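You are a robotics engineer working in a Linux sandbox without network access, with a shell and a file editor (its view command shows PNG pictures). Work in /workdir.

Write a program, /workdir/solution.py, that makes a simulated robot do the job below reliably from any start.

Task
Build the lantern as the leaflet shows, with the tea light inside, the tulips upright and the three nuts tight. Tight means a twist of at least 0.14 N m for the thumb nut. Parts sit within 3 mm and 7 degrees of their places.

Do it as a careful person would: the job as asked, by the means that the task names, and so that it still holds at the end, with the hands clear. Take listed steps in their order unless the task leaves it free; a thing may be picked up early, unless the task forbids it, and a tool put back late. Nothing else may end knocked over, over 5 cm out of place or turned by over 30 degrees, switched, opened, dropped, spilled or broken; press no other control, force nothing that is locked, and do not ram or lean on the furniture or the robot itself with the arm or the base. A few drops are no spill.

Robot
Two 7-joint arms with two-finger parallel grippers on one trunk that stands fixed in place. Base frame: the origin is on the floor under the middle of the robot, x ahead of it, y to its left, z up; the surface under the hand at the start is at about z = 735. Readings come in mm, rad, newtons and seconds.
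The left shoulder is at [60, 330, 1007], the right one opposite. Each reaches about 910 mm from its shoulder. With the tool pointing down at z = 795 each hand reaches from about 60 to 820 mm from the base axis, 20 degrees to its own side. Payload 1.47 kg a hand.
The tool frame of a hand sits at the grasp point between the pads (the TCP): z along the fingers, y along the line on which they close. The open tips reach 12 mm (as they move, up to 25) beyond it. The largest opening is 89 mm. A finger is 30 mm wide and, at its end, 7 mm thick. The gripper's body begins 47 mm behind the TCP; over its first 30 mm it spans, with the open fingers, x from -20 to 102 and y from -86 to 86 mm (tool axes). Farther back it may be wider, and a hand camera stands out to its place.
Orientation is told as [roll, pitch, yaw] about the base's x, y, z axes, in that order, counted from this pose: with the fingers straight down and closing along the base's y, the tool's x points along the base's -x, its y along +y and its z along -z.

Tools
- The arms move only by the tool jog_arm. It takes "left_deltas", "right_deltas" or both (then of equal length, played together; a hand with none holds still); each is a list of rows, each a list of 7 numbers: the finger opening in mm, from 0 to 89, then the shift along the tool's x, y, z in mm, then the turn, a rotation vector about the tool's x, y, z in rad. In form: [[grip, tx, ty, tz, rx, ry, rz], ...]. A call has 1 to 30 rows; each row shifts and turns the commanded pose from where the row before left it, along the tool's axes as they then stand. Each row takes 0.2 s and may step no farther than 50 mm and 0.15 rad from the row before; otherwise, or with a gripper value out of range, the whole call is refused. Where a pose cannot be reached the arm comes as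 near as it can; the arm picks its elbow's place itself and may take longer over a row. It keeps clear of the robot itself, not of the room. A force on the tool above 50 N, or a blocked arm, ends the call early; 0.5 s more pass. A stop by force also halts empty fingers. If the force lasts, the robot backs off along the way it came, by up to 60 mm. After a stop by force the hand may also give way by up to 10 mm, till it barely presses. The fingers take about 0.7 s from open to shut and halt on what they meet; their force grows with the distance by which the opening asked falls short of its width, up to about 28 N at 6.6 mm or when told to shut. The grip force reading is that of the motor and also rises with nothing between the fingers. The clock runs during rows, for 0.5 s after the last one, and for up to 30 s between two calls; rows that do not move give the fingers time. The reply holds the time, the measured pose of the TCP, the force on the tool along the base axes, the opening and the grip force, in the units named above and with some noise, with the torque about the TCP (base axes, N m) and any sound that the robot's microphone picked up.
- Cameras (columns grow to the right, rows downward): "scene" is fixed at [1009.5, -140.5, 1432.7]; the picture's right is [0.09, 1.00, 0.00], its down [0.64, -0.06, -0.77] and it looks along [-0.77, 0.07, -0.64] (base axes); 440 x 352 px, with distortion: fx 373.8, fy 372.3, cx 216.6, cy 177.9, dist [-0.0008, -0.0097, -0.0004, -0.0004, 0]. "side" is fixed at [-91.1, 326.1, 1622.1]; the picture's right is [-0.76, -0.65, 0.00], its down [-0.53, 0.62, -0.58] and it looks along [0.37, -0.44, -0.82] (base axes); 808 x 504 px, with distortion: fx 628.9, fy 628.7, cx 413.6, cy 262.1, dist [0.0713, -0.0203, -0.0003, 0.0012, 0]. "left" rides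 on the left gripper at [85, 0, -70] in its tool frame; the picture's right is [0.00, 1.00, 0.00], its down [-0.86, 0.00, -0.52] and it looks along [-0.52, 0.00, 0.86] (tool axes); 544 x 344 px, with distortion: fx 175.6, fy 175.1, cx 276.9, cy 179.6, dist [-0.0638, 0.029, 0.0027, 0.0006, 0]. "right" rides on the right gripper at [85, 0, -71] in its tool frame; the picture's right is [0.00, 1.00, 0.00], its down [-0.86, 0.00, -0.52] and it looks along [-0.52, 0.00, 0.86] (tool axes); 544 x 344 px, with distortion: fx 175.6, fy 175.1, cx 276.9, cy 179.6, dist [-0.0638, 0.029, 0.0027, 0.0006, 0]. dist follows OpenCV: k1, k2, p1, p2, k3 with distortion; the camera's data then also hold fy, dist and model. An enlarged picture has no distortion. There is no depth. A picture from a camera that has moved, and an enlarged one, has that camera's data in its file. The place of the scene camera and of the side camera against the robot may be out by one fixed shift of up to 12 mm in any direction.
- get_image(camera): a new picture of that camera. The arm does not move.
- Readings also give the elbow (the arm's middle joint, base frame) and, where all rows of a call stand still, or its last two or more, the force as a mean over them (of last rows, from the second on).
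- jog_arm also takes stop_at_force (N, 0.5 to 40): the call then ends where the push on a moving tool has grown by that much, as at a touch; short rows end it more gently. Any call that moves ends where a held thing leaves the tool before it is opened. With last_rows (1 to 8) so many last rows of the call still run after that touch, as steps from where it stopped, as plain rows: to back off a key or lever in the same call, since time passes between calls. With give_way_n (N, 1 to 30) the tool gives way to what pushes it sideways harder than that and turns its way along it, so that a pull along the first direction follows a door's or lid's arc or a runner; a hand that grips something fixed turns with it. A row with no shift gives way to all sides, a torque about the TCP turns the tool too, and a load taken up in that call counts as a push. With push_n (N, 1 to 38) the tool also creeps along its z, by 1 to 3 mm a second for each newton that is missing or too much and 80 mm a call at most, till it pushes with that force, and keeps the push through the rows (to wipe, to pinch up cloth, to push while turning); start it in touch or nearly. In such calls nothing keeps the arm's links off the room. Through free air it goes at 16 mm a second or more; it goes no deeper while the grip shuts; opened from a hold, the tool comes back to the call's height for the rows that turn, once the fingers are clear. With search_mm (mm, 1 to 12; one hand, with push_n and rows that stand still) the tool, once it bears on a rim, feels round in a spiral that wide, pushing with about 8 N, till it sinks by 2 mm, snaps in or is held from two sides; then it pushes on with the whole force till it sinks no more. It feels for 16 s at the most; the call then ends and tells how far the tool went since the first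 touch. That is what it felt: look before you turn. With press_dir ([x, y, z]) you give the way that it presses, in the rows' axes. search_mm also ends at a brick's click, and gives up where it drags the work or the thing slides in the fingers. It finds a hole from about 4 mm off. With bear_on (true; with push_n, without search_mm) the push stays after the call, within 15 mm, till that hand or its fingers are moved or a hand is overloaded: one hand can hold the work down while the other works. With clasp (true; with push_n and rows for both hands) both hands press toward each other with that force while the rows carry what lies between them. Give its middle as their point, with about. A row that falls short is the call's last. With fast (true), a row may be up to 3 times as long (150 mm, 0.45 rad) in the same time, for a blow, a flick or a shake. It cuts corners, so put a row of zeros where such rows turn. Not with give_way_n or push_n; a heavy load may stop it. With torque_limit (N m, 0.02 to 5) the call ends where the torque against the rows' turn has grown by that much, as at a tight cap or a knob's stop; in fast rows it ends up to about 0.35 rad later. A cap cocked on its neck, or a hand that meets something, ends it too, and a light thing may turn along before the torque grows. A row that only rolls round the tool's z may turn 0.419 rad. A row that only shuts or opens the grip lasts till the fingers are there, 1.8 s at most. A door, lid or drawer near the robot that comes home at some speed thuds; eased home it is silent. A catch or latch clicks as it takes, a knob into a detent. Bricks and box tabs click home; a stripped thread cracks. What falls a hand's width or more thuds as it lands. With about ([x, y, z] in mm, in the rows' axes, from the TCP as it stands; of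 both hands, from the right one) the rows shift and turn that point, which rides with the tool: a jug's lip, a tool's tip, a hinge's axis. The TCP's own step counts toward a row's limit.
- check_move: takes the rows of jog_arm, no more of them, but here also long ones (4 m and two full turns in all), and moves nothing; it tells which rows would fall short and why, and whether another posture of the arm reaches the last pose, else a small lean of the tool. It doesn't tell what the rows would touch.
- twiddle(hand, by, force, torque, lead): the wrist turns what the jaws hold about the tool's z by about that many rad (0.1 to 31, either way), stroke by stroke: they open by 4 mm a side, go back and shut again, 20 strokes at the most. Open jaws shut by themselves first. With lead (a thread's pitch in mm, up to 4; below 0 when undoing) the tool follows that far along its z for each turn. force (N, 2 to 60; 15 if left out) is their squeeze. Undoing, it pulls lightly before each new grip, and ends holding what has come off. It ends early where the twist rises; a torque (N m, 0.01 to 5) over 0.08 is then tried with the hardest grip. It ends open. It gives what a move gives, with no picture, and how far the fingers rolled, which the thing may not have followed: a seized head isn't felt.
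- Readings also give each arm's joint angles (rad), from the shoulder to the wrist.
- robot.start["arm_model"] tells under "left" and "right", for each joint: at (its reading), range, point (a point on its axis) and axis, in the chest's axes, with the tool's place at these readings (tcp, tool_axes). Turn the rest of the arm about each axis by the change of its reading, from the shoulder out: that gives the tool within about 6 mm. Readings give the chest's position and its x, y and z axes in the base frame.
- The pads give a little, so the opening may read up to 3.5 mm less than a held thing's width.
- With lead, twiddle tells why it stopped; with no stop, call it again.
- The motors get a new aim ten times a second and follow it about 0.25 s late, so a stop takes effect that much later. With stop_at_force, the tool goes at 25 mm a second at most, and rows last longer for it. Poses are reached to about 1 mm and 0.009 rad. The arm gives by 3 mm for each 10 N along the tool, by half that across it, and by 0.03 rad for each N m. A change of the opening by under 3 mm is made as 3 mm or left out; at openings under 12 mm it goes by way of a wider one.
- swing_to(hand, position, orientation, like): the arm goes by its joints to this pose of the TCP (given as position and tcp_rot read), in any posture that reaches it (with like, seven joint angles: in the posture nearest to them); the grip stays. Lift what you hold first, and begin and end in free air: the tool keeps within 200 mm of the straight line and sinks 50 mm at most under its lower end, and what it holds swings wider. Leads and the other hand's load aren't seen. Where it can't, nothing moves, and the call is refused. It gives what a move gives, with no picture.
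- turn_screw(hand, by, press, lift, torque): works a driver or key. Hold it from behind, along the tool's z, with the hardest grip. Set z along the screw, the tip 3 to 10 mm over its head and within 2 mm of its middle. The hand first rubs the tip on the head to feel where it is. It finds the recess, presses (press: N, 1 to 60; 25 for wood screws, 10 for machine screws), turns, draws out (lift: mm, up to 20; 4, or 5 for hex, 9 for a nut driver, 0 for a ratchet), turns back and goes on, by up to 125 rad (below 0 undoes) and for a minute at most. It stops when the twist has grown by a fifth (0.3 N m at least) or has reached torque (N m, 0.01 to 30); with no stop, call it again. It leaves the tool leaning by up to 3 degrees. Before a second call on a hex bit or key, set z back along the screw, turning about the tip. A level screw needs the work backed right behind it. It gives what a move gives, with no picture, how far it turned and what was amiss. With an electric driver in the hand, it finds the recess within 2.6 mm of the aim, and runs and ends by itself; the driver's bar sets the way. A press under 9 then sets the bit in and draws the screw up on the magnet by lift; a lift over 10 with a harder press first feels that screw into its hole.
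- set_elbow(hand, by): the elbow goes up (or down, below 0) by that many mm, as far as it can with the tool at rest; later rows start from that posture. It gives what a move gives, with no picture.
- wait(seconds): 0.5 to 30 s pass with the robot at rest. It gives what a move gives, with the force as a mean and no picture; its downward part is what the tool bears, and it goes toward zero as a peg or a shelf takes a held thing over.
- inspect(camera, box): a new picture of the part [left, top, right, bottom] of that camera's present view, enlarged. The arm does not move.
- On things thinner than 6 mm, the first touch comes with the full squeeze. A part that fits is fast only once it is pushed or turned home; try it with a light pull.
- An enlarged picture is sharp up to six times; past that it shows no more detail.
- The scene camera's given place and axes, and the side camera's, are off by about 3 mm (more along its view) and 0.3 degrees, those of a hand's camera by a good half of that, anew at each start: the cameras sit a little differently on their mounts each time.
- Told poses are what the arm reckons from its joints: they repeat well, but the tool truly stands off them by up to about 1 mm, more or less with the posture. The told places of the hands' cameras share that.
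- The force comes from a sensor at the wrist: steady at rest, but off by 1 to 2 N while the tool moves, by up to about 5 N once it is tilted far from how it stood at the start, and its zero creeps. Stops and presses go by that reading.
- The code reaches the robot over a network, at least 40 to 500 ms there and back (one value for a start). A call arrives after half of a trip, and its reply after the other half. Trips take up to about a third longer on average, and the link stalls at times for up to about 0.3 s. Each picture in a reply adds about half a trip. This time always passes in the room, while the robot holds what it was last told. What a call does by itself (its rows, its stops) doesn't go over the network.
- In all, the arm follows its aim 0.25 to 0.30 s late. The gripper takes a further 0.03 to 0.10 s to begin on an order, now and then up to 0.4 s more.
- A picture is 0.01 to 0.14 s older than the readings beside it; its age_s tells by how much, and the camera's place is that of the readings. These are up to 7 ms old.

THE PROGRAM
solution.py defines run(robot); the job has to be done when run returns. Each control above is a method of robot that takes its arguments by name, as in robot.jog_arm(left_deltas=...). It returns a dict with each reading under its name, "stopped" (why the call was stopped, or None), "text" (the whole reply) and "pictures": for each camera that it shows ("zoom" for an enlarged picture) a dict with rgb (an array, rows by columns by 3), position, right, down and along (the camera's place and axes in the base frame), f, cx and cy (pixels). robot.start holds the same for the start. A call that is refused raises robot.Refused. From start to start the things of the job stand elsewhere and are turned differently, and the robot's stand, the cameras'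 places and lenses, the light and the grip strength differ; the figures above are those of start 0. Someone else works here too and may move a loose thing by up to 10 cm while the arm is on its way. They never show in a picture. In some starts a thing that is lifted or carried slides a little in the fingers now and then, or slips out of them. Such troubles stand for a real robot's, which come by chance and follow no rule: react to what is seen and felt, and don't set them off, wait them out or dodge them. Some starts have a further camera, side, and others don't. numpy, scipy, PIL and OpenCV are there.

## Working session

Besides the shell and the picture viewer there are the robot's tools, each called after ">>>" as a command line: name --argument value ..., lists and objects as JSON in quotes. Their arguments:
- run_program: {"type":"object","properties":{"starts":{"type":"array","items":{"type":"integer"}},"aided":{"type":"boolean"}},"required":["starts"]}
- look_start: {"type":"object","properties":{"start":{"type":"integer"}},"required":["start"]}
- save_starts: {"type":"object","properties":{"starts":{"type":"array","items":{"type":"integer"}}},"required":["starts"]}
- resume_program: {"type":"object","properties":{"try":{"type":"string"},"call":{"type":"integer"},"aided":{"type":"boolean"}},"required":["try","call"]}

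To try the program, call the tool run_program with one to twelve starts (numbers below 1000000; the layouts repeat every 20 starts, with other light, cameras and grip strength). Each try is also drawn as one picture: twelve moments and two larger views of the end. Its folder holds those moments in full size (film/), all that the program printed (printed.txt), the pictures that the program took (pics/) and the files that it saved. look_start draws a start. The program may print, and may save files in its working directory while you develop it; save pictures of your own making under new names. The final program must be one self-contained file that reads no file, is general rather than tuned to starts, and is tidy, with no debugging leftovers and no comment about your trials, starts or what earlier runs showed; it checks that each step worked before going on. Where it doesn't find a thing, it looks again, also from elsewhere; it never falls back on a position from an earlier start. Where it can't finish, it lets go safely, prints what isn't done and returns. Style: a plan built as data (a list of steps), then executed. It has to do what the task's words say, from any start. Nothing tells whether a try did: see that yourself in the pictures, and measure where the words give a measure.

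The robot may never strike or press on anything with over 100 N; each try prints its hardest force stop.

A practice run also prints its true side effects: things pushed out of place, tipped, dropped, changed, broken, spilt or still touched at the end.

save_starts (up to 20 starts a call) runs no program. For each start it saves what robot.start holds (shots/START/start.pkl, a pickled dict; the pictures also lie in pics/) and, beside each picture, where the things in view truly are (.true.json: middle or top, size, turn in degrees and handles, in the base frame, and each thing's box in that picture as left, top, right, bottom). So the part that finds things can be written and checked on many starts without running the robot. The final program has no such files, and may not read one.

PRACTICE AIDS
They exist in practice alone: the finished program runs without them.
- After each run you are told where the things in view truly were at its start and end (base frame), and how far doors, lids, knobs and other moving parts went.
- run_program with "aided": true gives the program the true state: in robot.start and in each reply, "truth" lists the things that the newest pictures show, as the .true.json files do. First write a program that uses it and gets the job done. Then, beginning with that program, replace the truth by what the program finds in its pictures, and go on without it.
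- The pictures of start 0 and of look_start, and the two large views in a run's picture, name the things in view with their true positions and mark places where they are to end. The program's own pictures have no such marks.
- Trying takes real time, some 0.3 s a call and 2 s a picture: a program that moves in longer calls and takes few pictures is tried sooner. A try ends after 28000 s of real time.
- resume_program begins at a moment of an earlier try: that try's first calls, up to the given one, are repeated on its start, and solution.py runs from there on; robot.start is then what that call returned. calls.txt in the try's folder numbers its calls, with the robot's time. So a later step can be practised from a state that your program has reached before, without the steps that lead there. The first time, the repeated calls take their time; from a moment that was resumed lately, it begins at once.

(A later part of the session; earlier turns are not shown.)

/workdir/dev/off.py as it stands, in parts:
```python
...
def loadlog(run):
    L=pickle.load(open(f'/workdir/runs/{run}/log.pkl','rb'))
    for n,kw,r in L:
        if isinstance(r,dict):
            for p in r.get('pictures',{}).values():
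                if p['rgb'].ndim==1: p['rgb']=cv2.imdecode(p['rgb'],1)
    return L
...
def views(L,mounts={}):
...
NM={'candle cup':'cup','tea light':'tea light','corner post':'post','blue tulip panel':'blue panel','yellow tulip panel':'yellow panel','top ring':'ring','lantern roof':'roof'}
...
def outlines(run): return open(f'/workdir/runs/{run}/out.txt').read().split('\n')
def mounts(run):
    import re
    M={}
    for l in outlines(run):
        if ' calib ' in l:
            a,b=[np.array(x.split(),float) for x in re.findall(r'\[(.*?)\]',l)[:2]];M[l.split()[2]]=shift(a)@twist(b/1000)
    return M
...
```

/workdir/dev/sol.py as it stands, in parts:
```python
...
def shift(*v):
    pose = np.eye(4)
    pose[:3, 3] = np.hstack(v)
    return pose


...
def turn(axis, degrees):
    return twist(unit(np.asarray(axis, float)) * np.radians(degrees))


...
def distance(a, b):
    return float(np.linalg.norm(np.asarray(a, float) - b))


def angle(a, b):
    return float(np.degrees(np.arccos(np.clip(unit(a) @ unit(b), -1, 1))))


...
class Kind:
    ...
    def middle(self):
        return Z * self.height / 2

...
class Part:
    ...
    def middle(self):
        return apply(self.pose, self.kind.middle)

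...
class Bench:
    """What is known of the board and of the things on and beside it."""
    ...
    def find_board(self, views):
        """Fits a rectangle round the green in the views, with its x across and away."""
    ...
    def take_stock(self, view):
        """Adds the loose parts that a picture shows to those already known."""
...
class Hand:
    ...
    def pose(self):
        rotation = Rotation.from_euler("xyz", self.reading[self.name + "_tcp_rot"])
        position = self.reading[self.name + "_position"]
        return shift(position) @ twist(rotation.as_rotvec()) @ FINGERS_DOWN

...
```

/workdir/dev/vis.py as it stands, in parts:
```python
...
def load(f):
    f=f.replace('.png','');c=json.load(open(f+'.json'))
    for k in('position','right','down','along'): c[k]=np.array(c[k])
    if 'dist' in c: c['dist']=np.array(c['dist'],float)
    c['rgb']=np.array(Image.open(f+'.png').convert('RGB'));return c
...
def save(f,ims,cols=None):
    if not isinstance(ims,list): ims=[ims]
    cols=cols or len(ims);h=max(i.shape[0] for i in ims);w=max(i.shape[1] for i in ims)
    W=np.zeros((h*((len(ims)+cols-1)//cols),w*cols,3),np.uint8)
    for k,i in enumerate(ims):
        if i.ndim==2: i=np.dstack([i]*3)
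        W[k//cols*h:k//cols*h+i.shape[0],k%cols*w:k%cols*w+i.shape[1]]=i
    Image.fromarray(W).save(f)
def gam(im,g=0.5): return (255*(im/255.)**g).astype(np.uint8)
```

```bash
cd /workdir && cat src/50_build.py src/60_plan.py dev/rec.py dev/off.py dev/build.sh; nproc; free -g
```

```text
# ---------------------------------------------------------------- the work

CALIBRATION = [(0, 0, 0, 150), (0, 0, 28, 170), (0, 0, 10, 260), (0, 30, 15, 170), (0, -20, 18, 220),
               (90, 0, 15, 150), (180, 0, 15, 150), (90, 0, 15, 280)]
STATIONS = [((200, 230, 340), (-10, 230, 30), 150), ((30, -260, 400), (-25, -260, 0), 195),
            ((30, -10, 400), (-25, -10, 0), 195), ((250, 280, 270), (50, 280, 30), 110),
            ((130, -330, 340), (-40, -330, 0), 170), ((130, -60, 340), (-40, -60, 0), 170),
            ((30, 280, 400), (-25, 280, 0), 195)]


class Builder:
    """Carries out the steps with the two hands, one at a time."""

    def __init__(self, robot):
        self.robot = robot
        self.hands = [Hand(robot, "left"), Hand(robot, "right")]
        self.bench = Bench()
        self.hand = None

    def use(self, hand):
        """Makes room for a hand by parking the other."""
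        if hand is not self.hand:
            self.park(self.hands[hand is self.hands[0]])
            self.hand = hand
        return hand

    def nearer(self, point):
        return min(self.hands, key=lambda hand: distance(hand.shoulder, point) - 120 * (hand is self.hand))

    def rise(self, hand):
        lack = self.bench.top + CRUISE - hand.aim[2, 3]
        if lack > 10:
            hand.move(raised(hand.aim, lack))

    def park(self, hand):
        self.rise(hand)
        y = self.bench.board[1, 3] + 390 * hand.side
        hand.swing(shift(380, y, self.bench.top + 380) @ pointing(hand.yaw))

    def survey(self, station):
        eye, point = apply(self.bench.board, station[:2])
        hand = self.use(self.nearer(point))
        hand.set_grip(WIDE_OPEN)
        hand.swing(shift(eye) @ pointing(180) @ shift(-hand.camera[:3, 3]))
        return hand.look(point, station[2])

    def find_base(self, view):
        fits = []
        for outline in patches(view)["dark"]:
            spot = view.on_level(cv2.minEnclosingCircle(outline)[0], self.bench.top + PLATE) - PLATE * Z
            if likeness(outline, hull(view.project(spot + rim(75, PLATE)[:, :3]))) > 0.4:
                fits += sweep(view, BASE, [shift(spot) @ yaw for yaw in turned(120, 2)], PLATE * Z, 25, 1.0)
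        if not fits:
            raise Trouble("the lantern's base is not to be seen")
        return refine([view], BASE, best(fits)[1], PLATE * Z, [3, 3, FIXED, FIXED, FIXED, 3])[1]

    def sight_rod(self, hand, point, yaw, lean, slant, away):
        pose = hand.viewpoint(point, pointing(yaw, lean), slant, away)
        if hand.posture(pose) is None:
            return None
        hand.swing(pose)
        view = hand.look(point, 10)
        fits = [refine([view], tip, sweep(view, tip, [shift(point)], 0 * Z, 9, 0.15)[0][1], 0 * Z,
                       [2, 2, 2] + [FIXED] * 3, reach=0.6) for tip in TIPS]
        score, found = best(fits)
        log('rod', round(score, 2), found[:3, 3] - point)
        return (view, view.on_level(view.project(found[:3, 3]), point[2])) if score > 0.3 else None

    def calibrate(self, hand):
        """Learns how the hand's camera sits, and where the rods stand for this arm."""
        lantern, sightings = self.bench.lantern, []
        first = min(range(6), key=lambda k: distance(apply(lantern, rod_top(k)), hand.shoulder))
        tip = apply(lantern, rod_top(first))
        self.use(hand)
        for roll, *rest in CALIBRATION:
            sightings += filter(None, [self.sight_rod(hand, tip, hand.yaw + roll * hand.side, *rest)])
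            tip = crossing(*zip(*sightings)) if sightings else tip
        if len(sightings) < 5:
            raise Trouble("the rods are not to be seen")
        hand.mount, tip = fit_mount(*zip(*sightings))
        if (tip[2] - self.bench.top > (SHORT_ROD + LONG_ROD) / 2) == first % 2:
            lantern, first = lantern @ turn(Z, 60), first - 1
        lantern = shift(tip - apply(lantern, rod_top(first))) @ lantern
        tops = [apply(lantern, rod_top(k)) for k in range(6)]
        found = [(top, self.sight_rod(hand, top, hand.yaw + 45 * hand.side, 0, 0, 150)) for top in tops]
        told, seen = np.array([(top, sighting[1]) for top, sighting in found if sighting]).swapaxes(0, 1)
        spin = np.mean([wrap(heading(a) - heading(b)) for a, b in zip(seen - seen.mean(0), told - told.mean(0))])
        change = shift(seen.mean(0)) @ turn(Z, spin) @ shift(-told.mean(0))
        log('calib', hand.name, hand.mount[:3, 3], rotation_vector(hand.mount) * 1000, change @ lantern, np.linalg.norm(apply(change, told) - seen, axis=1))
        if len(seen) < 4 or abs(apply(change, told) - seen).max() > 1.0:
            raise Trouble("the rods do not stand as on the leaflet")
        hand.lantern = self.bench.lantern = change @ lantern
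        self.bench.top = hand.lantern[2, 3]

    def get_ready(self):
        bench = self.bench
        bench.find_board([View(self.robot.get_image(camera="scene")["pictures"]["scene"])])
        bench.lantern = self.find_base(self.survey(STATIONS[2]))
        for hand in sorted(self.hands, key=lambda hand: hand is not self.hand):
            self.calibrate(hand)
        views = [self.survey(station) for station in STATIONS[:3]]
        bench.find_board(views)
        for view in views:
            bench.take_stock(view)
        log('stock', [(p.kind.name, round(p.merit, 2), p.middle.round()) for p in bench.loose])

    def views_of(self, hand, part, spare):
        """Two pictures of a part, from either side."""
        height = self.bench.top + CRUISE - hand.camera[2, 3] - part.middle[2]
        height = max(height, 3.2 * part.kind.size)
        aside = 0.27 * height * direction(heading(part.pose[:3, 0]) + 90)
        eyes = [part.middle + height * Z + aside, part.middle + height * Z - aside]
        eyes.sort(key=lambda eye: distance(eye, apply(hand.aim, hand.camera[:3, 3])))
        return [hand.peer(eye, part.middle, part.kind.size * 0.8 + spare) for eye in eyes]

    def measure(self, part):
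        """Takes a close look at a loose part; tells whether it is there."""
        kind = part.kind
        views = self.views_of(self.use(self.nearer(part.middle)), part, 20)
        guesses = [part.pose] + [shift(part.middle) @ stance @ shift(-kind.middle) for stance in kind.attitudes]
        score, pose = locate(views, kind, guesses, 8 + kind.size / 3)
        log('measure', kind.name, round(score, 2), pose, 'moved', apply(pose, kind.middle) - part.middle)
        if kind.reversible and pose[2, 2] < 0:
            pose = pose @ about(kind.middle, turn(Y, 180))
        if angle(pose[:3, 2], Z) < (1.5 if kind is RING else 5):
            pose = about(apply(pose, kind.hold), align(pose[:3, 2], Z)) @ pose
        elif not kind.period:
            pose = pose @ turn(Z, heading(pose[2, :2]))
        part.pose = pose
        return score > 0.3 and -5 < self.bench.headroom(part.points) < 8

    def find(self, kind):
        """A loose part of this kind; looks the bench over again if none is where it was."""
        for station in [None] + STATIONS:
            if station:
                self.bench.take_stock(self.survey(station))
            for part in sorted(self.bench.loose, key=lambda part: -part.merit):
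                if part.kind is kind:
                    if self.measure(part):
                        return part
                    self.bench.loose.remove(part)
        raise Trouble(f"no {kind.name} is to be seen")

    def pick(self, part, move):
        """Takes a part up; gives its pose in the tool's frame."""
        hand, kind, bench = self.use(move.hand), part.kind, self.bench
        back = shift(0, 0, -kind.height + kind.hold[2] - kind.overlap - 18)
        above = part.pose @ move.grip @ back
        hand.set_grip(max(kind.width + FINGER_ROOM, 60))
        hand.swing(raised(above, max(0, bench.top + CRUISE - above[2, 3])))
        hand.move(above)
        view = hand.look(part.middle, kind.size + 6)
        score, pose = refine([view], kind.edges, part.pose, kind.middle, [2, 2, 0.2, FIXED, FIXED, 1 if kind.period else FIXED])
        log('last look', round(score, 2), pose[:3, 3] - part.pose[:3, 3], 'tool', part.pose @ move.grip)
        if score < 0.2:
            raise Trouble("it has been moved")
        hand.set_grip(kind.width + FINGER_ROOM)
        tool = part.pose @ move.grip
        if hand.feel(tool, 6, 5) and distance(hand.pose[:3, 3], tool[:3, 3]) > 3:
            raise Trouble("the fingers met something on their way down")
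        hand.set_grip(0)
        log('grip', hand.opening, hand.force)
        if abs(hand.opening - kind.width) > min(4.0, 0.6 * kind.width):
            raise Trouble("the fingers did not get hold of it")
        hand.load = hand.opening
        held = shift((inverse(hand.pose) @ tool)[:3, 3] * [1, 0, 1]) @ turn(Y, np.degrees(rotation_vector(inverse(hand.pose) @ tool)[1])) @ inverse(move.grip)
        bench.loose.remove(part)
        if kind.height > 70 and part.pose[2, 2] > 0.9:
            bench.holders.append(part)
        self.look_in_hand(hand, kind, held)  #DEV
        hand.move(raised(hand.aim, 25), pace=10)
        hand.move(raised(hand.aim, bench.top + CARRY - part.points[:, 2].min() - 25))
        return held

    def look_in_hand(self, hand, kind, held):
        pose = hand.pose @ held
        view = hand.look(apply(pose, kind.middle), kind.size + 8)
        score, pose = refine([view], kind.edges, hand.pose @ held, kind.middle, [0.5, 0.5, 0.5, 0.2, 0.2, 0.5 if kind.period else FIXED], hand.pose)
        seen = inverse(hand.pose) @ pose
        log('in hand', round(score, 2), seen[:3, 3] - held[:3, 3], np.degrees(rotation_vector(seen @ inverse(held))), hand.opening, hand.force, keep=(kind.name, held, hand.mount))
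        return held

    def bring(self, move, kind, held):
        lift = self.bench.top + CARRY - apply(move.goal, kind.points)[:, 2].min()
        move.hand.swing(raised(move.goal @ inverse(held), lift))

    def let_go(self, hand):
        hand.load = None
        hand.set_grip(hand.opening + RELEASE_ROOM)
        hand.move(hand.aim @ shift(0, 0, -30), pace=15)
        self.rise(hand)

    def set_down(self, part):
        move = Planner(self.bench, self.hands, part).to_rest()
        if move is None:
            raise Trouble("the fingers cannot get at it")
        held = self.pick(part, move)
        log('rest', move.goal, 'tool', move.goal @ inverse(held))
        self.bring(move, part.kind, held)
        move.hand.move(raised(move.goal @ inverse(held), 20))
        move.hand.feel(raised(move.hand.aim, -21), 4, 3)
        self.let_go(move.hand)
        self.bench.loose.append(Part(part.kind, shift(apply(move.goal, part.kind.middle)[:2], self.bench.top)))

    def lower(self, hand, tool, entry):
        """Lowers the held part into its seat, feeling round wherever it catches."""
        hand.settle(raised(tool, entry + 5))
        for _ in range(4):
            touched = hand.feel(raised(hand.aim, tool[2, 3] - 3 - hand.aim[2, 3]), 5, 2.5)
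            log('lower', touched, hand.pose[:3, 3] - tool[:3, 3], hand.force)
            if hand.pose[2, 3] - tool[2, 3] < 1.8:
                return
            stopped = hand.jog(hand.still(8), push_n=6, search_mm=4, press_dir=(-hand.aim[2, :3]).tolist())
            hand.aim = shift(hand.pose[:3, 3]) @ attitude(tool)
            log('search', stopped, hand.pose[:3, 3] - tool[:3, 3], hand.force)
        raise Trouble("it does not go down into its place")

    def screw(self, hand):
        hand.load = None
        for _ in range(6):
            reply = self.robot.twiddle(hand=hand.name, by=31, force=15, torque=0.2, lead=0.8)
            hand.note(reply)
            hand.aim, hand.grip = hand.pose, hand.opening
            log('twiddle', hand.pose, {k: v for k, v in reply.items() if not k.startswith(('left', 'right_', 'chest', 'truth', 'text'))})
            if reply["stopped"]:
                return

    def check(self, hand, part):
        views = self.views_of(hand, part, 8)
        kind = part.kind
        edges = kind.edges[kind.edges[:, 2] > kind.height - 2] if kind.height > 70 else kind.edges
        score, pose = refine(views, edges, part.pose, kind.middle, [2, 2, 3, 1, 1, 5 if kind.period else FIXED])
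        log('check', kind.name, round(score, 2), apply(pose, kind.middle) - part.middle, np.degrees(rotation_vector(pose @ inverse(part.pose))))

    def attempt(self, step):
        part = self.find(step.kind)
        move = Planner(self.bench, self.hands, part).to_seat(step.seat)
        if move is None:
            self.set_down(part)
            return False
        hand, held = move.hand, self.pick(part, move)
        self.bring(move, step.kind, held)
        held = self.look_in_hand(hand, step.kind, held)
        self.lower(hand, raised(move.goal, step.thread) @ inverse(held), step.entry)
        if step.thread:
            self.screw(hand)
        self.let_go(hand)
        part = Part(step.kind, move.goal)
        self.check(hand, part)
        self.bench.fitted.append(part)
        return True

    def carry_out(self, step):
        for _ in range(6):
            log('==', step.title)
            try:
                if self.attempt(step):
                    return True
            except Trouble as trouble:
                print(f"{step.title}: {trouble}")
                log('TROUBLE', trouble, self.hand.reading['stopped'], self.hand.pose)
                self.let_go(self.hand)
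                self.hand.look()  #DEV
                if 'to be seen' in str(trouble): break  #DEV
        return False


# ---------------------------------------------------------------- the plan

@dataclass(frozen=True)
class Step:
    title: str
    kind: Kind
    seat: np.ndarray     # in the lantern's frame
    entry: float         # how far above the seat the part begins to engage
    thread: float = 0.0  # how far it is screwed down


def corner(index, height):
    return turn(Z, 60 * index) @ shift(ROD_CIRCLE, 0, height) @ turn(Z, 30)


def side(index, height):
    """The side that follows a corner anticlockwise, seen from above."""
    return turn(Z, 60 * index + 30) @ shift(ROD_CIRCLE * np.sqrt(0.75), 0, height) @ turn(Z, 90)


PLAN = [
    Step("cup on the pedestal", CUP, shift(0, 0, PEDESTAL), 4),
    Step("tea light in the cup", TEA_LIGHT, shift(0, 0, PEDESTAL + 2), 10),
    *[Step(f"post {k + 1}", POST, corner(k, PLATE), rod_top(k)[2] - PLATE) for k in range(6)],
    *[Step(f"blue panel {k + 1}", BLUE_PANEL, side(2 * k + 1, LEDGE), POST_TOP - LEDGE) for k in range(3)],
    *[Step(f"yellow panel {k + 1}", YELLOW_PANEL, side(2 * k, LEDGE), POST_TOP - LEDGE) for k in range(3)],
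    Step("top ring", RING, shift(0, 0, POST_TOP), LONG_ROD - POST_TOP),
    *[Step(f"nut {k + 1}", NUT, corner(2 * k, RING_TOP), 1, LONG_ROD - RING_TOP - 1) for k in range(3)],
    Step("roof", ROOF, shift(0, 0, RING_TOP - 6), 6),
]


def run(robot):
    builder = Builder(robot)
    builder.get_ready()
    for step in PLAN:
        if not builder.carry_out(step):
            print("not done:", step.title)


# ---- dev recorder
import pickle as _pk, time as _tm
_out=open('out.txt','w',buffering=1);_keep={}
def log(*a,keep=None):
    def f(x):
        if isinstance(x,np.ndarray):
            if x.shape==(4,4):
                if x[2,2]<-.3: return f"<{f(x[:3,3])} yaw{(heading(x[:3,1])-90)%360:.0f} lean{np.degrees(np.arcsin(x[2,0])):.0f}/{np.degrees(np.arcsin(x[2,1])):.0f}>"
                return f"<{f(x[:3,3])} tilt{angle(x[:3,2],Z):.1f}@{heading(x[:3,2]):.0f} yaw{heading(x[:3,0]):.1f}>"
            return '['+' '.join(f'{v:.1f}' for v in x.ravel())+']'
        if isinstance(x,(list,tuple)): return '('+' '.join(map(f,x))+')'
        if isinstance(x,float): return f'{x:.2f}'
        return str(x)
    if keep is not None: _keep[len(_R.log)-1]=(a[0],keep)
    print(len(_R.log)-1,*map(f,a),file=_out)
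class _Rec:
    def __init__(s,robot): s.r=robot; s.start=robot.start; s.Refused=robot.Refused; s.log=[('start',{},robot.start)]
    def __getattr__(s,n):
        f=getattr(s.r,n)
        def g(**kw):
            try: r=f(**kw)
            except s.Refused as e:
                s.log.append((n,kw,str(e))); print('REFUSED',n,str(e)[:150]); log('REFUSED',n,e); raise
            q=dict(r);q['pictures']={k:dict(p,rgb=cv2.imencode('.png',p['rgb'])[1].ravel()) for k,p in r.get('pictures',{}).items()}
            s.log.append((n,kw,q))
            for k in r:
                if 'leant' in k: print('   !! call',len(s.log)-1,k,r[k])
                if 'leant' in k or 'sound' in k or 'heard' in k: log('!!',k,r[k])
            return r
        return g
_run=run
def run(robot):
    R=_Rec(robot); globals()['_R']=R
    try: _run(R)
    finally:
        log('cpu',_tm.process_time())
        _pk.dump(R.log,open('log.pkl','wb'));_pk.dump(_keep,open('keep.pkl','wb'))
import sys,pickle,json,glob,time; sys.path.insert(0,'/workdir/dev')
import sol
from sol import *
from vis import save,gam
np.set_printoptions(suppress=True,linewidth=200,precision=2)
def loadlog(run):
    L=pickle.load(open(f'/workdir/runs/{run}/log.pkl','rb'))
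    for n,kw,r in L:
        if isinstance(r,dict):
            for p in r.get('pictures',{}).values():
                if p['rgb'].ndim==1: p['rgb']=cv2.imdecode(p['rgb'],1)
    return L
def toolpose(r,n):
    return shift(r[n+'_position'])@twist(Rotation.from_euler('xyz',r[n+'_tcp_rot']).as_rotvec())@FINGERS_DOWN
def views(L,mounts={}):
    V={};last=L[0][2]
    for i,(n,kw,r) in enumerate(L):
        if not isinstance(r,dict): continue
        if 'left_position' in r: last=r
        if n in('inspect','get_image'):
            c=kw['camera'];p=list(r['pictures'].values())[0]
            V[i]=View(p,toolpose(last,c),last[c+'_width'],mounts.get(c,np.eye(4))) if c in('left','right') else View(p)
            V[i].cam=c
    return V
def draw(v,edges,pose,crop=True,n=400,g=0.6,size=400):
    im=gam(v.rgb,g);P,uv,nn=v.outline(edges,pose,n)
    if len(P)==0: return cv2.resize(im,(size,size*346//544))
    o=np.zeros(2);s=size/544
    if crop:
        lo,hi=uv.min(0),uv.max(0);c=(lo+hi)/2;h=(hi-lo).max()/2*1.15+4;o=c-h;s=size/(2*h)
        im=cv2.warpAffine(im,np.array([[s,0,-o[0]*s],[0,s,-o[1]*s]]),(size,size),flags=cv2.INTER_CUBIC)
    else: im=cv2.warpAffine(im,np.array([[s,0,0],[0,s,0]]),(size,int(346*s)),flags=cv2.INTER_CUBIC)
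    for u in (uv-o)*s:
        x,y=np.rint(u).astype(int)
        if 0<=y<im.shape[0] and 0<=x<im.shape[1]: im[y,x]=(255,0,255)
    return im
def pp(T):
    return f"{T[:3,3]} up{T[:2,2]*1000} yaw{heading(T[:3,0]):.2f}"
def flat(v,T,half,s,grid=0,g=.6):
    n=int(2*half*s);q=(np.arange(n)-(n-1)/2)/s
    A,B=np.meshgrid(q,q,indexing='ij');im=gam(v.sample(v.project(apply(T,np.stack([A,B,0*A],-1)))),g)
    if grid:
        o=im.copy()
        for k in range(-int(half/grid),int(half/grid)+1):
            j=int(round((n-1)/2+k*grid*s));col=(255,0,0) if k%5==0 else (0,255,255)
            cv2.line(o,(j,0),(j,n),col);cv2.line(o,(0,j),(n,j),col)
        im=cv2.addWeighted(im,.8,o,.2,0)
    return im
def rzmap(vs,poses,rs,zs,section=None,near=0):
    """edge energy for rims of scale r at height z"""
    sec=CIRCLE if section is None else section
    a,b=sec,np.roll(sec,-1,0);k=max(1,120//len(sec));f=((np.arange(k)+.5)/k)[:,None,None]
    q=(a+(b-a)*f).reshape(-1,2);t=np.tile(unit(b-a),(k,1));M=0
    R,Zz=np.meshgrid(rs,zs)
    for v,T in zip(vs,poses):
        g=cv2.GaussianBlur(v.rgb,(0,0),.7);gx,gy=(cv2.Scharr(g,cv2.CV_32F,k,1-k)/32 for k in(1,0))
        P=apply(T,np.concatenate([R.reshape(-1,1,1)*q,np.broadcast_to(Zz.reshape(-1,1,1),(R.size,len(q),1))],-1))
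        uv=v.project(P);d=unit(v.project(P+np.pad(t,[(0,0),(0,1)])@T[:3,:3].T*.1)-uv);uv=uv.astype(np.float32)
        sx,sy=(cv2.remap(m,uv[...,0],uv[...,1],cv2.INTER_LINEAR) for m in(gx,gy))
        e=np.linalg.norm(sx*d[...,1:]-sy*d[...,:1],axis=2)-np.linalg.norm(sx*d[...,:1]+sy*d[...,1:],axis=2)
        M=M+np.sqrt(np.sqrt(np.maximum(e,0)).mean(1)).reshape(R.shape)
    return M/len(vs)
def peaks(M,rs,zs,n=8):
    from scipy.ndimage import maximum_filter
    i,j=np.nonzero(M==maximum_filter(M,7));o=np.argsort(-M[i,j])[:n]
    return ' '.join(f"(r{rs[j[k]]:.1f} z{zs[i[k]]:.1f} {M[i[k],j[k]]:.2f})" for k in o)
def bundle(fn,par,groups,its=10,reach=1.0,fitmount=True,psig=1.0,tilt=1e-4,verbose=True,zsig=50):
    """groups: list of dict(views, pose, mount). par: dict name->value"""
    from scipy.spatial import cKDTree
    names=list(par);x=np.array([par[k] for k in names],float);x0=x.copy();n=len(x)
    for w in np.geomspace(reach,.35,its):
        E=fn(**dict(zip(names,x)));tree=cKDTree(E[:,:3])
        D=[]
        for k in range(n):
            for eps in(1e-6,-1e-6):
                F=fn(**dict(zip(names,x+eps*np.eye(n)[k])))
                if F.shape==E.shape: break
            D.append((F[:,:3]-E[:,:3])/eps if F.shape==E.shape else 0*E[:,:3])
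        D=np.array(D).reshape(n,len(E),3)
        N=n+12*len(groups);H=np.zeros((N,N));b=np.zeros(N);H[:n,:n]=np.eye(n)/psig**2;b[:n]=(x0-x)/psig**2;sc=[]
        for gi,g in enumerate(groups):
            o=n+12*gi;sg=np.r_[50,50,zsig,tilt,tilt,1,[1.5 if fitmount else 1e-5]*3,[.003 if fitmount else 1e-8]*3]
            H[o:o+12,o:o+12]+=np.diag(sg**-2.)
            if fitmount: b[o+6:o+12]-=np.r_[g['mount'][:3,3],rotation_vector(g['mount'])]/sg[6:]**2
            T=g['pose']
            for v in g['views']:
                v.pose=v.told@g['mount'];P,W,m,wt=edge_equations(v,E,T,w);sc.append(wt.sum())
                if not len(P): continue
                idx=tree.query(apply(inverse(T),P))[1];J=np.zeros((len(P),N))
                J[:,:n]=np.einsum('kij,ij->ik',D[:,idx],W@T[:3,:3]);J[:,o:o+3]=W;J[:,o+3:o+6]=np.cross(P-T[:3,3],W)
                J[:,o+6:o+9]=-W@v.pose[:3,:3];J[:,o+9:o+12]=-np.cross(P-v.eye,W)@v.pose[:3,:3]
                H+=J.T*wt@J/.05**2;b+=J.T*wt@m/.05**2
        d=np.linalg.solve(H,b);x+=d[:n]
        for gi,g in enumerate(groups):
            e=d[n+12*gi:];g['pose']=shift(e[:3])@about(g['pose'][:3,3],twist(e[3:6]))@g['pose'];g['mount']=g['mount']@shift(e[6:9])@twist(e[9:12])
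    if verbose:
        print({k:round(float(v),2) for k,v in zip(names,x)},'score',np.array(sc))
        for g in groups: print('  ',pp(g['pose']),'mount',g['mount'][:3,3],rotation_vector(g['mount'])*1000)
    return dict(zip(names,x))
NM={'candle cup':'cup','tea light':'tea light','corner post':'post','blue tulip panel':'blue panel','yellow tulip panel':'yellow panel','top ring':'ring','lantern roof':'roof'}
K={k.name:k for k in KINDS}
sol.log=lambda *a,**k:None
def outlines(run): return open(f'/workdir/runs/{run}/out.txt').read().split('\n')
def mounts(run):
    import re
    M={}
    for l in outlines(run):
        if ' calib ' in l:
            a,b=[np.array(x.split(),float) for x in re.findall(r'\[(.*?)\]',l)[:2]];M[l.split()[2]]=shift(a)@twist(b/1000)
    return M
def truth(L,i,name,p):
    c=[t for t in L[i][2].get('truth',[]) if NM.get(t['name'])==name]
    return min(c,key=lambda t:distance(t['centre'],p)) if c else dict(centre=p,tilt=0,yaw=0)
#!/bin/bash
cd /workdir; cat src/*.py "$@" > solution.py; cat src/*.py > dev/sol.py; python3 -c "compile(open('solution.py').read(),'s','exec')"
2
               total        used        free      shared  buff/cache   available
Mem:               3           0           3           0           0           3
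Swap:              0           0           0
```

View /workdir/start0/pics/000_scene.png

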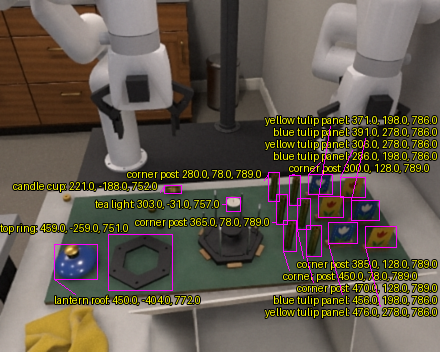

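```bash
cd /workdir && cut -c1-230 runs/013_start1/out.txt | grep -v ' rod ' | head -70; grep -n REFUSED runs/013_start*/out.txt | cut -c1-400; awk 'NR%40==1' runs/013_start1/calls.txt | cut -c1-100
```

```text
50 calib left [-0.9 1.0 -2.7] [-1.3 4.5 0.5] <[420.4 98.7 746.8] tilt0.0@164 yaw90.0> [0.1 0.1 0.2 0.1 0.1 0.1]
93 calib right [1.7 0.6 -0.5] [-1.4 -0.3 -3.0] <[420.5 98.5 746.2] tilt0.0@164 yaw90.0> [0.1 0.1 0.2 0.1 0.3 0.0]
107 stock ((ring 0.24 [139.0 567.0 738.0]) (yellow panel 0.52 [374.0 349.0 786.0]) (blue panel 0.48 [393.0 428.0 786.0]) (blue panel 0.47 [240.0 358.0 747.0]) (yellow panel 0.46 [477.0 429.0 786.0]) (yellow panel 0.43 [310.0 428.0
107 == cup on the pedestal
113 measure cup 0.39 <[232.5 -26.2 750.4] tilt10.0@-13 yaw89.6> moved [-1.5 1.0 -0.2]
119 last look 0.23 [-0.1 -1.0 0.0] tool <[237.1 -27.3 777.1] yaw93 lean-3/10>
122 grip 10.10 [0.0 0.1 0.4]
122 TROUBLE the fingers did not get hold of it None <[237.1 -26.9 777.7] yaw93 lean-3/10>
127 == cup on the pedestal
133 measure cup 0.23 <[219.9 -26.9 748.5] tilt21.1@163 yaw-107.9> moved [-15.7 0.2 -2.3]
139 measure cup 0.05 <[303.7 354.2 700.7] tilt23.4@-20 yaw71.7> moved [1.2 13.7 -56.6]
149 measure cup 0.06 <[303.2 343.5 720.4] tilt23.4@3 yaw90.5> moved [-0.1 3.4 -36.8]
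160 measure cup 0.40 <[218.8 -26.9 744.0] tilt23.6@179 yaw-90.2> moved [-1.4 -1.1 -0.0]
165 last look 0.54 [0.0 0.0 0.2] tool <[213.0 -32.4 771.1] yaw316 lean-16/16>
168 grip 45.10 [0.0 0.5 0.2]
170 in hand 0.48 [0.1 0.4 -0.4] [-0.1 -0.0 -0.0] 45.10 [-0.2 0.5 0.2]
172 rest <[296.3 -26.8 746.2] tilt0.0@0 yaw-90.0> tool <[296.3 -34.8 774.4] yaw270 lean0/0>
178 == cup on the pedestal
184 measure cup 0.46 <[297.1 -25.2 747.7] tilt0.6@140 yaw0.0> moved [0.7 1.6 1.5]
190 last look 0.42 [-0.2 -1.0 -0.2] tool <[297.0 -25.2 774.8] yaw90 lean-0/-0>
193 grip 45.10 [0.3 0.2 -0.2]
195 in hand 0.59 [0.3 -0.4 1.0] [-0.0 0.1 0.0] 45.10 [0.3 0.2 -0.2]
200 in hand 0.59 [0.2 -0.4 1.0] [-0.0 0.1 0.0] 45.10 [0.0 0.2 -0.1]
203 lower True [-0.1 0.5 1.4] [-0.1 0.3 0.9]
212 check cup 0.56 [0.2 0.6 0.3] [0.2 -0.1 0.0]
212 == tea light in the cup
218 measure tea light 0.51 <[302.3 166.8 749.6] tilt1.1@88 yaw-0.0> moved [3.8 2.7 3.5]
223 last look 0.59 [-0.3 0.1 0.2] tool <[302.3 167.0 784.6] yaw105 lean-0/0>
226 grip 37.20 [-0.2 0.1 0.5]
228 in hand 0.56 [-0.2 -0.3 -0.1] [0.0 -0.0 0.0] 37.20 [-0.3 0.3 0.4]
233 in hand 0.50 [-0.1 -0.2 0.1] [0.0 -0.1 0.0] 37.20 [-0.2 0.1 -0.2]
236 lower True [-0.1 -0.5 4.4] [0.0 0.2 0.7]
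237 search stopped in row 8 (left hand): it sank and bears again, or is held from two sides; the commanded pose is now the measured one [-2.7 1.0 4.8] [1.3 -0.1 -0.3]
238 lower True [-2.7 0.8 4.6] [-0.1 0.2 0.9]
239 search None [-1.6 2.2 3.9] [-3.4 -7.4 6.6]
240 lower True [-1.7 2.3 4.1] [-0.2 0.0 0.6]
241 search None [-1.6 3.1 3.9] [-1.7 -2.9 5.7]
242 lower True [-1.8 3.2 3.9] [0.4 -2.7 0.3]
243 search stopped in row 8 (left hand): it sank and bears again, or is held from two sides; the commanded pose is now the measured one [-0.1 -0.3 3.8] [-0.6 -0.2 0.6]
243 TROUBLE it does not go down into its place stopped in row 8 (left hand): it sank and bears again, or is held from two sides; the commanded pose is now the measured one <[420.3 98.5 838.2] yaw101 lean1/-1>
248 == tea light in the cup
254 measure tea light 0.07 <[199.0 20.6 740.4] tilt26.2@-102 yaw-16.8> moved [-17.4 -3.4 -9.2]
260 measure tea light 0.08 <[199.2 46.2 744.2] tilt24.6@-98 yaw-16.3> moved [-18.1 -1.8 -7.5]
264 REFUSED swing_to it found no way there; nothing moved
264 TROUBLE the arm cannot swing there (it found no way there; nothing moved) None <[285.9 383.5 920.8] yaw90 lean-0/-0>
268 == tea light in the cup
272 REFUSED swing_to it found no way there; nothing moved
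272 TROUBLE the arm cannot swing there (it found no way there; nothing moved) None <[286.2 383.9 921.1] yaw90 lean-0/-0>
276 == tea light in the cup
280 REFUSED swing_to it found no way there; nothing moved
280 TROUBLE the arm cannot swing there (it found no way there; nothing moved) None <[286.2 383.8 921.1] yaw90 lean-0/-0>
284 == tea light in the cup
288 REFUSED swing_to it found no way there; nothing moved
288 TROUBLE the arm cannot swing there (it found no way there; nothing moved) None <[286.2 383.8 921.3] yaw90 lean-0/-0>
292 == tea light in the cup
296 REFUSED swing_to it found no way there; nothing moved
296 TROUBLE the arm cannot swing there (it found no way there; nothing moved) None <[286.2 383.8 920.9] yaw90 lean-0/-0>
300 == post 1
306 measure post 0.43 <[450.2 229.2 746.3] tilt0.3@-92 yaw55.2> moved [0.3 -0.2 0.1]
311 last look 0.38 [-0.1 -0.1 -0.1] tool <[450.2 228.8 827.3] yaw205 lean-0/-0>
314 grip 19.10 [-0.3 -0.4 0.0]
316 in hand 0.38 [-0.4 0.1 0.0] [-0.1 -0.0 0.1] 19.10 [-0.3 -0.2 0.0]
321 in hand 0.29 [-0.2 -0.6 -0.5] [-0.0 0.1 -0.2] 19.10 [-0.3 -0.1 -1.3]
325 lower True [-0.3 -0.6 -0.6] [-0.5 -0.2 -0.6]
334 check post 0.69 [-0.6 0.3 -0.7] [0.0 0.0 3.1]
334 == post 2
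340 measure post 0.42 <[365.2 228.2 746.3] tilt0.5@93 yaw0.1> moved [-0.0 -0.3 0.1]
345 last look 0.42 [0.1 0.1 -0.0] tool <[365.2 228.8 827.3] yaw90 lean-0/-0>
348 grip 18.90 [0.0 -0.2 0.1]
350 in hand 0.49 [0.1 0.1 -0.1] [-0.2 0.0 0.1] 18.90 [-0.1 0.0 0.0]
runs/013_start1/out.txt:72:264 REFUSED swing_to it found no way there; nothing moved
runs/013_start1/out.txt:75:272 REFUSED swing_to it found no way there; nothing moved
runs/013_start1/out.txt:78:280 REFUSED swing_to it found no way there; nothing moved
runs/013_start1/out.txt:81:288 REFUSED swing_to it found no way there; nothing moved
runs/013_start1/out.txt:84:296 REFUSED swing_to it found no way there; nothing moved
1 0.1 s get_image
41 44.8 s inspect
81 87.4 s inspect
121 144.1 s jog_arm
161 197.9 s jog_arm
201 257.0 s jog_arm
241 341.8 s jog_arm
281 396.6 s get_image
321 452.2 s jog_arm
361 520.0 s inspect
401 611.4 s jog_arm
441 713.2 s wait
```

```bash
cd /workdir && cat > /tmp/a.py <<'E'
from off import *
import collections
for run in ['013_start1']:
    L=loadlog(run);t=0;T=collections.Counter();N=collections.Counter()
    for i,(n,kw,r) in enumerate(L):
        if isinstance(r,dict) and 'clock' in r:
            k=n+('_search' if 'search_mm' in kw else '_feel' if 'stop_at_force' in kw else '')
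            T[k]+=r['clock']-t;N[k]+=1;t=r['clock']
    print({k:(N[k],round(T[k])) for k in T})
for run in ['013_start1','013_start4']:
    L=loadlog(run);last=None
    for i,(n,kw,r) in enumerate(L):
        if isinstance(r,str):
            h=kw['hand'];print(i,h,np.array(kw['position']),np.array(kw['like']),'from',last[h+'_position'],last[h+'_joint angles'])
        elif 'left_position' in r: last=r
import collections
c=collections.Counter()
for f in glob.glob('shots/*/pics/*scene.true.json'):
    d=json.load(open(f));d=d['things'] if isinstance(d,dict) else d
    for t in d:
        if 'panel' in t['name'] or 'ring' in t['name'] or 'tea' in t['name']: c[t['name'],round(t.get('tilt',0))]+=1
print(c)
E
dev/py /tmp/a.py
```

```text
{'start': (1, 0), 'swing_to': (97, 238), 'jog_arm': (111, 158), 'wait': (106, 128), 'jog_arm_feel': (27, 56), 'jog_arm_search': (13, 165)}
264 left [157.74 383.66 921.18] [-0.1  -1.65 -0.26  3.04 -0.26  1.75 -1.7 ] from [285.9, 383.5, 920.8] [-0.223, -0.862, -0.009, 2.855, -0.009, 1.147, -1.801]
272 left [157.74 383.66 921.18] [-0.1  -1.65 -0.26  3.04 -0.26  1.75 -1.7 ] from [286.2, 383.9, 921.1] [-0.246, -0.86, 0.012, 2.854, 0.009, 1.147, -1.812]
280 left [157.74 383.66 921.18] [-0.1  -1.65 -0.26  3.04 -0.26  1.75 -1.7 ] from [286.2, 383.8, 921.1] [-0.236, -0.86, 0.003, 2.855, 0.002, 1.147, -1.805]
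288 left [157.74 383.66 921.18] [-0.1  -1.65 -0.26  3.04 -0.26  1.75 -1.7 ] from [286.2, 383.8, 921.3] [-0.246, -0.86, 0.014, 2.854, 0.01, 1.147, -1.812]
296 left [157.74 383.66 921.18] [-0.1  -1.65 -0.26  3.04 -0.26  1.75 -1.7 ] from [286.2, 383.8, 920.9] [-0.237, -0.86, 0.003, 2.855, 0.002, 1.145, -1.805]
Counter({('blue tulip panel', 2): 60, ('yellow tulip panel', 2): 60, ('tea light', 0): 20, ('top ring', 0): 20})
```

```bash
cd /workdir && cat > /tmp/a.py <<'E'
from off import *
L=loadlog('013_start1');V=views(L,mounts('013_start1'))
for i in [0]+[i for i in V if 100<i<166]:
    t=[t for t in L[i][2].get('truth',[]) if t['name']=='candle cup']
    if t: print(i,t[0]['centre'],t[0].get('tilt'))
print(L[0][2]['truth'][0].keys(), set(t['name'] for t in L[0][2]['truth']))
save('/tmp/m.png',np.hstack([gam(V[i].rgb,.6)[:340] for i in (110,113,119)]))
E
dev/py /tmp/a.py; cat dev/vis.py | head -30
```

```text
0 [234.0, -27.0, 753.0] 0
103 [234.0, -27.0, 753.0] 0
107 [234.0, -27.0, 753.0] 0
110 [234.0, -27.0, 753.0] 0
113 [234.0, -27.0, 753.0] 0
119 [234.0, -27.0, 753.0] 0
127 [216.0, -27.0, 749.0] 25
130 [216.0, -27.0, 749.0] 25
133 [216.0, -27.0, 749.0] 25
136 [216.0, -27.0, 749.0] 25
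139 [216.0, -27.0, 749.0] 25
143 [216.0, -27.0, 749.0] 25
146 [216.0, -27.0, 749.0] 25
149 [216.0, -27.0, 749.0] 25
154 [216.0, -27.0, 749.0] 25
157 [216.0, -27.0, 749.0] 25
160 [216.0, -27.0, 749.0] 25
165 [216.0, -27.0, 749.0] 25
dict_keys(['name', 'centre', 'size', 'yaw', 'tilt', 'foot_top_z']) {'lantern roof', 'corner post', 'blue tulip panel', 'top ring', 'yellow tulip panel', 'tea light', 'candle cup'}
import json,numpy as np,cv2
from PIL import Image
import sys; sys.path.insert(0,'/workdir/dev')
from lib0 import project
def load(f):
    f=f.replace('.png','');c=json.load(open(f+'.json'))
    for k in('position','right','down','along'): c[k]=np.array(c[k])
    if 'dist' in c: c['dist']=np.array(c['dist'],float)
    c['rgb']=np.array(Image.open(f+'.png').convert('RGB'));return c
def ray(c,uv):
    uv=np.array(uv,float).reshape(-1,1,2)
    K=np.array([[c['f'],0,c['cx']],[0,c.get('fy',c['f']),c['cy']],[0,0,1]])
    xy=cv2.undistortPoints(uv,K,c.get('dist')).reshape(-1,2)
    d=xy[:,:1]*c['right']+xy[:,1:]*c['down']+c['along'];return d/np.linalg.norm(d,axis=1,keepdims=True)
def onz(c,uv,z):
    d=ray(c,uv);return c['position']+d*((z-c['position'][2])/d[:,2:])
def tri(obs):
    A=0;b=0
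    for c,uv in obs:
        d=ray(c,uv)[0];M=np.eye(3)-np.outer(d,d);A=A+M;b=b+M@c['position']
    p=np.linalg.solve(A,b);return p,[float(np.linalg.norm(project(c,p)[0]-uv).round(1)) for c,uv in obs]
def rect(c,ctr,half,s,grid=0):
    n=int(2*half*s);g=(np.arange(n)-(n-1)/2)/s
    X,Y=np.meshgrid(g+ctr[0],g+ctr[1],indexing='ij')
    uv=project(c,np.stack([X.ravel(),Y.ravel(),np.full(X.size,ctr[2])],1)).astype(np.float32).reshape(n,n,2)
    im=cv2.remap(c['rgb'],uv[...,0],uv[...,1],cv2.INTER_CUBIC)
    if grid:
        o=im.copy()
        for k in np.arange(-int(half/grid),int(half/grid)+1):
            q=int(round((n-1)/2+k*grid*s));col=(255,0,0) if k%5==0 else (0,255,255)
```

View /tmp/m.png

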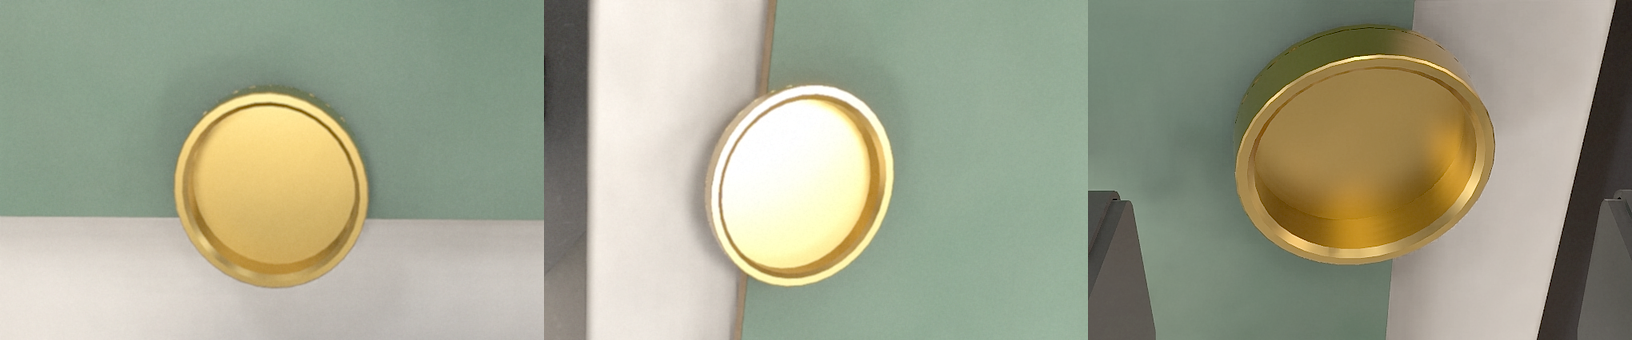

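```bash
cd /workdir && cat > dev/stock.py <<'E'
from off import *
import re
def lantern(run):
    l=[l for l in outlines(run) if ' calib ' in l][-1]
    p=np.array(re.search(r'<\[(.*?)\]',l).group(1).split(),float);return shift(p)@turn(Z,float(re.search(r'yaw(\S+)>',l).group(1)))
def survey(run):
    L=loadlog(run);V=views(L,mounts(run))
    n=int([l for l in outlines(run) if ' stock ' in l][0].split()[0])
    ids=[i for i in V if i<=n][-3:]
    b=Bench();b.lantern=lantern(run);b.top=b.lantern[2,3];b.find_board([V[i] for i in ids])
    return L,V,ids,b
if __name__=='__main__':
  rows=[]
  for run in sys.argv[1:]:
    L,V,ids,b=survey(run);t0=time.time()
    for i in ids: b.take_stock(V[i])
    T={(t['name'],tuple(t['centre'])) for i in [0]+ids for t in L[i][2].get('truth',[])}
    ok=[];bad=[]
    for p in b.loose:
        m=[t for t in T if NM.get(t[0])==p.kind.name and distance(t[1],p.middle)<12]
        if m: T.remove(m[0]);ok.append(f'{p.kind.name[:2]}{p.merit:.2f}')
        else: bad.append((p.kind.name,round(p.merit,2),p.middle.round().astype(int).tolist(),round(angle(p.pose[:3,2],Z))))
    print(run,round(time.time()-t0),'s',' '.join(ok),'\n  extra',bad,'\n  missed',T)
    rows.append(np.hstack([gam(V[i].rgb,.7)[:340] for i in ids]))
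  save('/tmp/m.png',np.vstack(rows[:3]))
E
dev/py dev/stock.py 013_start1 013_start4
```

```text
013_start1 5 s ye0.52 bl0.48 ye0.46 ye0.43 bl0.38 po0.48 po0.48 po0.48 po0.37 te0.29 ri0.65 ro0.81 cu0.57 po0.33 
  extra [('ring', 0.24, [139, 567, 738], 0), ('blue panel', 0.46, [240, 358, 747], 90), ('yellow panel', 0.15, [351, 275, 786], 0), ('cup', 0.14, [305, 340, 763], 32), ('tea light', 0.18, [215, 28, 756], 25), ('tea light', 0.14, [214, 298, 756], 25), ('tea light', 0.12, [214, 178, 756], 25), ('tea light', 0.11, [214, 241, 756], 25), ('nut', 0.68, [437, -334, 740], 0), ('nut', 0.67, [377, -322, 740], 0), ('nut', 0.61, [313, -263, 756], 30), ('yellow panel', 0.16, [463, 257, 786], 0)] 
  missed {('corner post', (385.0, 278.0, 789.0)), ('blue tulip panel', (286.0, 348.0, 786.0))}
013_start4 5 s ye0.47 ye0.46 ye0.44 bl0.44 bl0.41 po0.48 po0.46 po0.46 po0.42 po0.40 po0.39 ri0.52 ro0.80 cu0.59 te0.26 
  extra [('ring', 0.14, [302, 544, 738], 0), ('blue panel', 0.46, [385, 298, 747], 90), ('cup', 0.13, [455, 305, 763], 32), ('tea light', 0.16, [364, -11, 758], 25), ('tea light', 0.14, [361, 246, 755], 25), ('tea light', 0.13, [363, 126, 756], 25), ('nut', 0.37, [362, -137, 744], 90), ('nut', 0.31, [509, -371, 744], 90), ('nut', 0.3, [360, -300, 744], 90), ('yellow panel', 0.14, [610, 203, 786], 0)] 
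  missed {('blue tulip panel', (436.0, 298.0, 786.0))}
```

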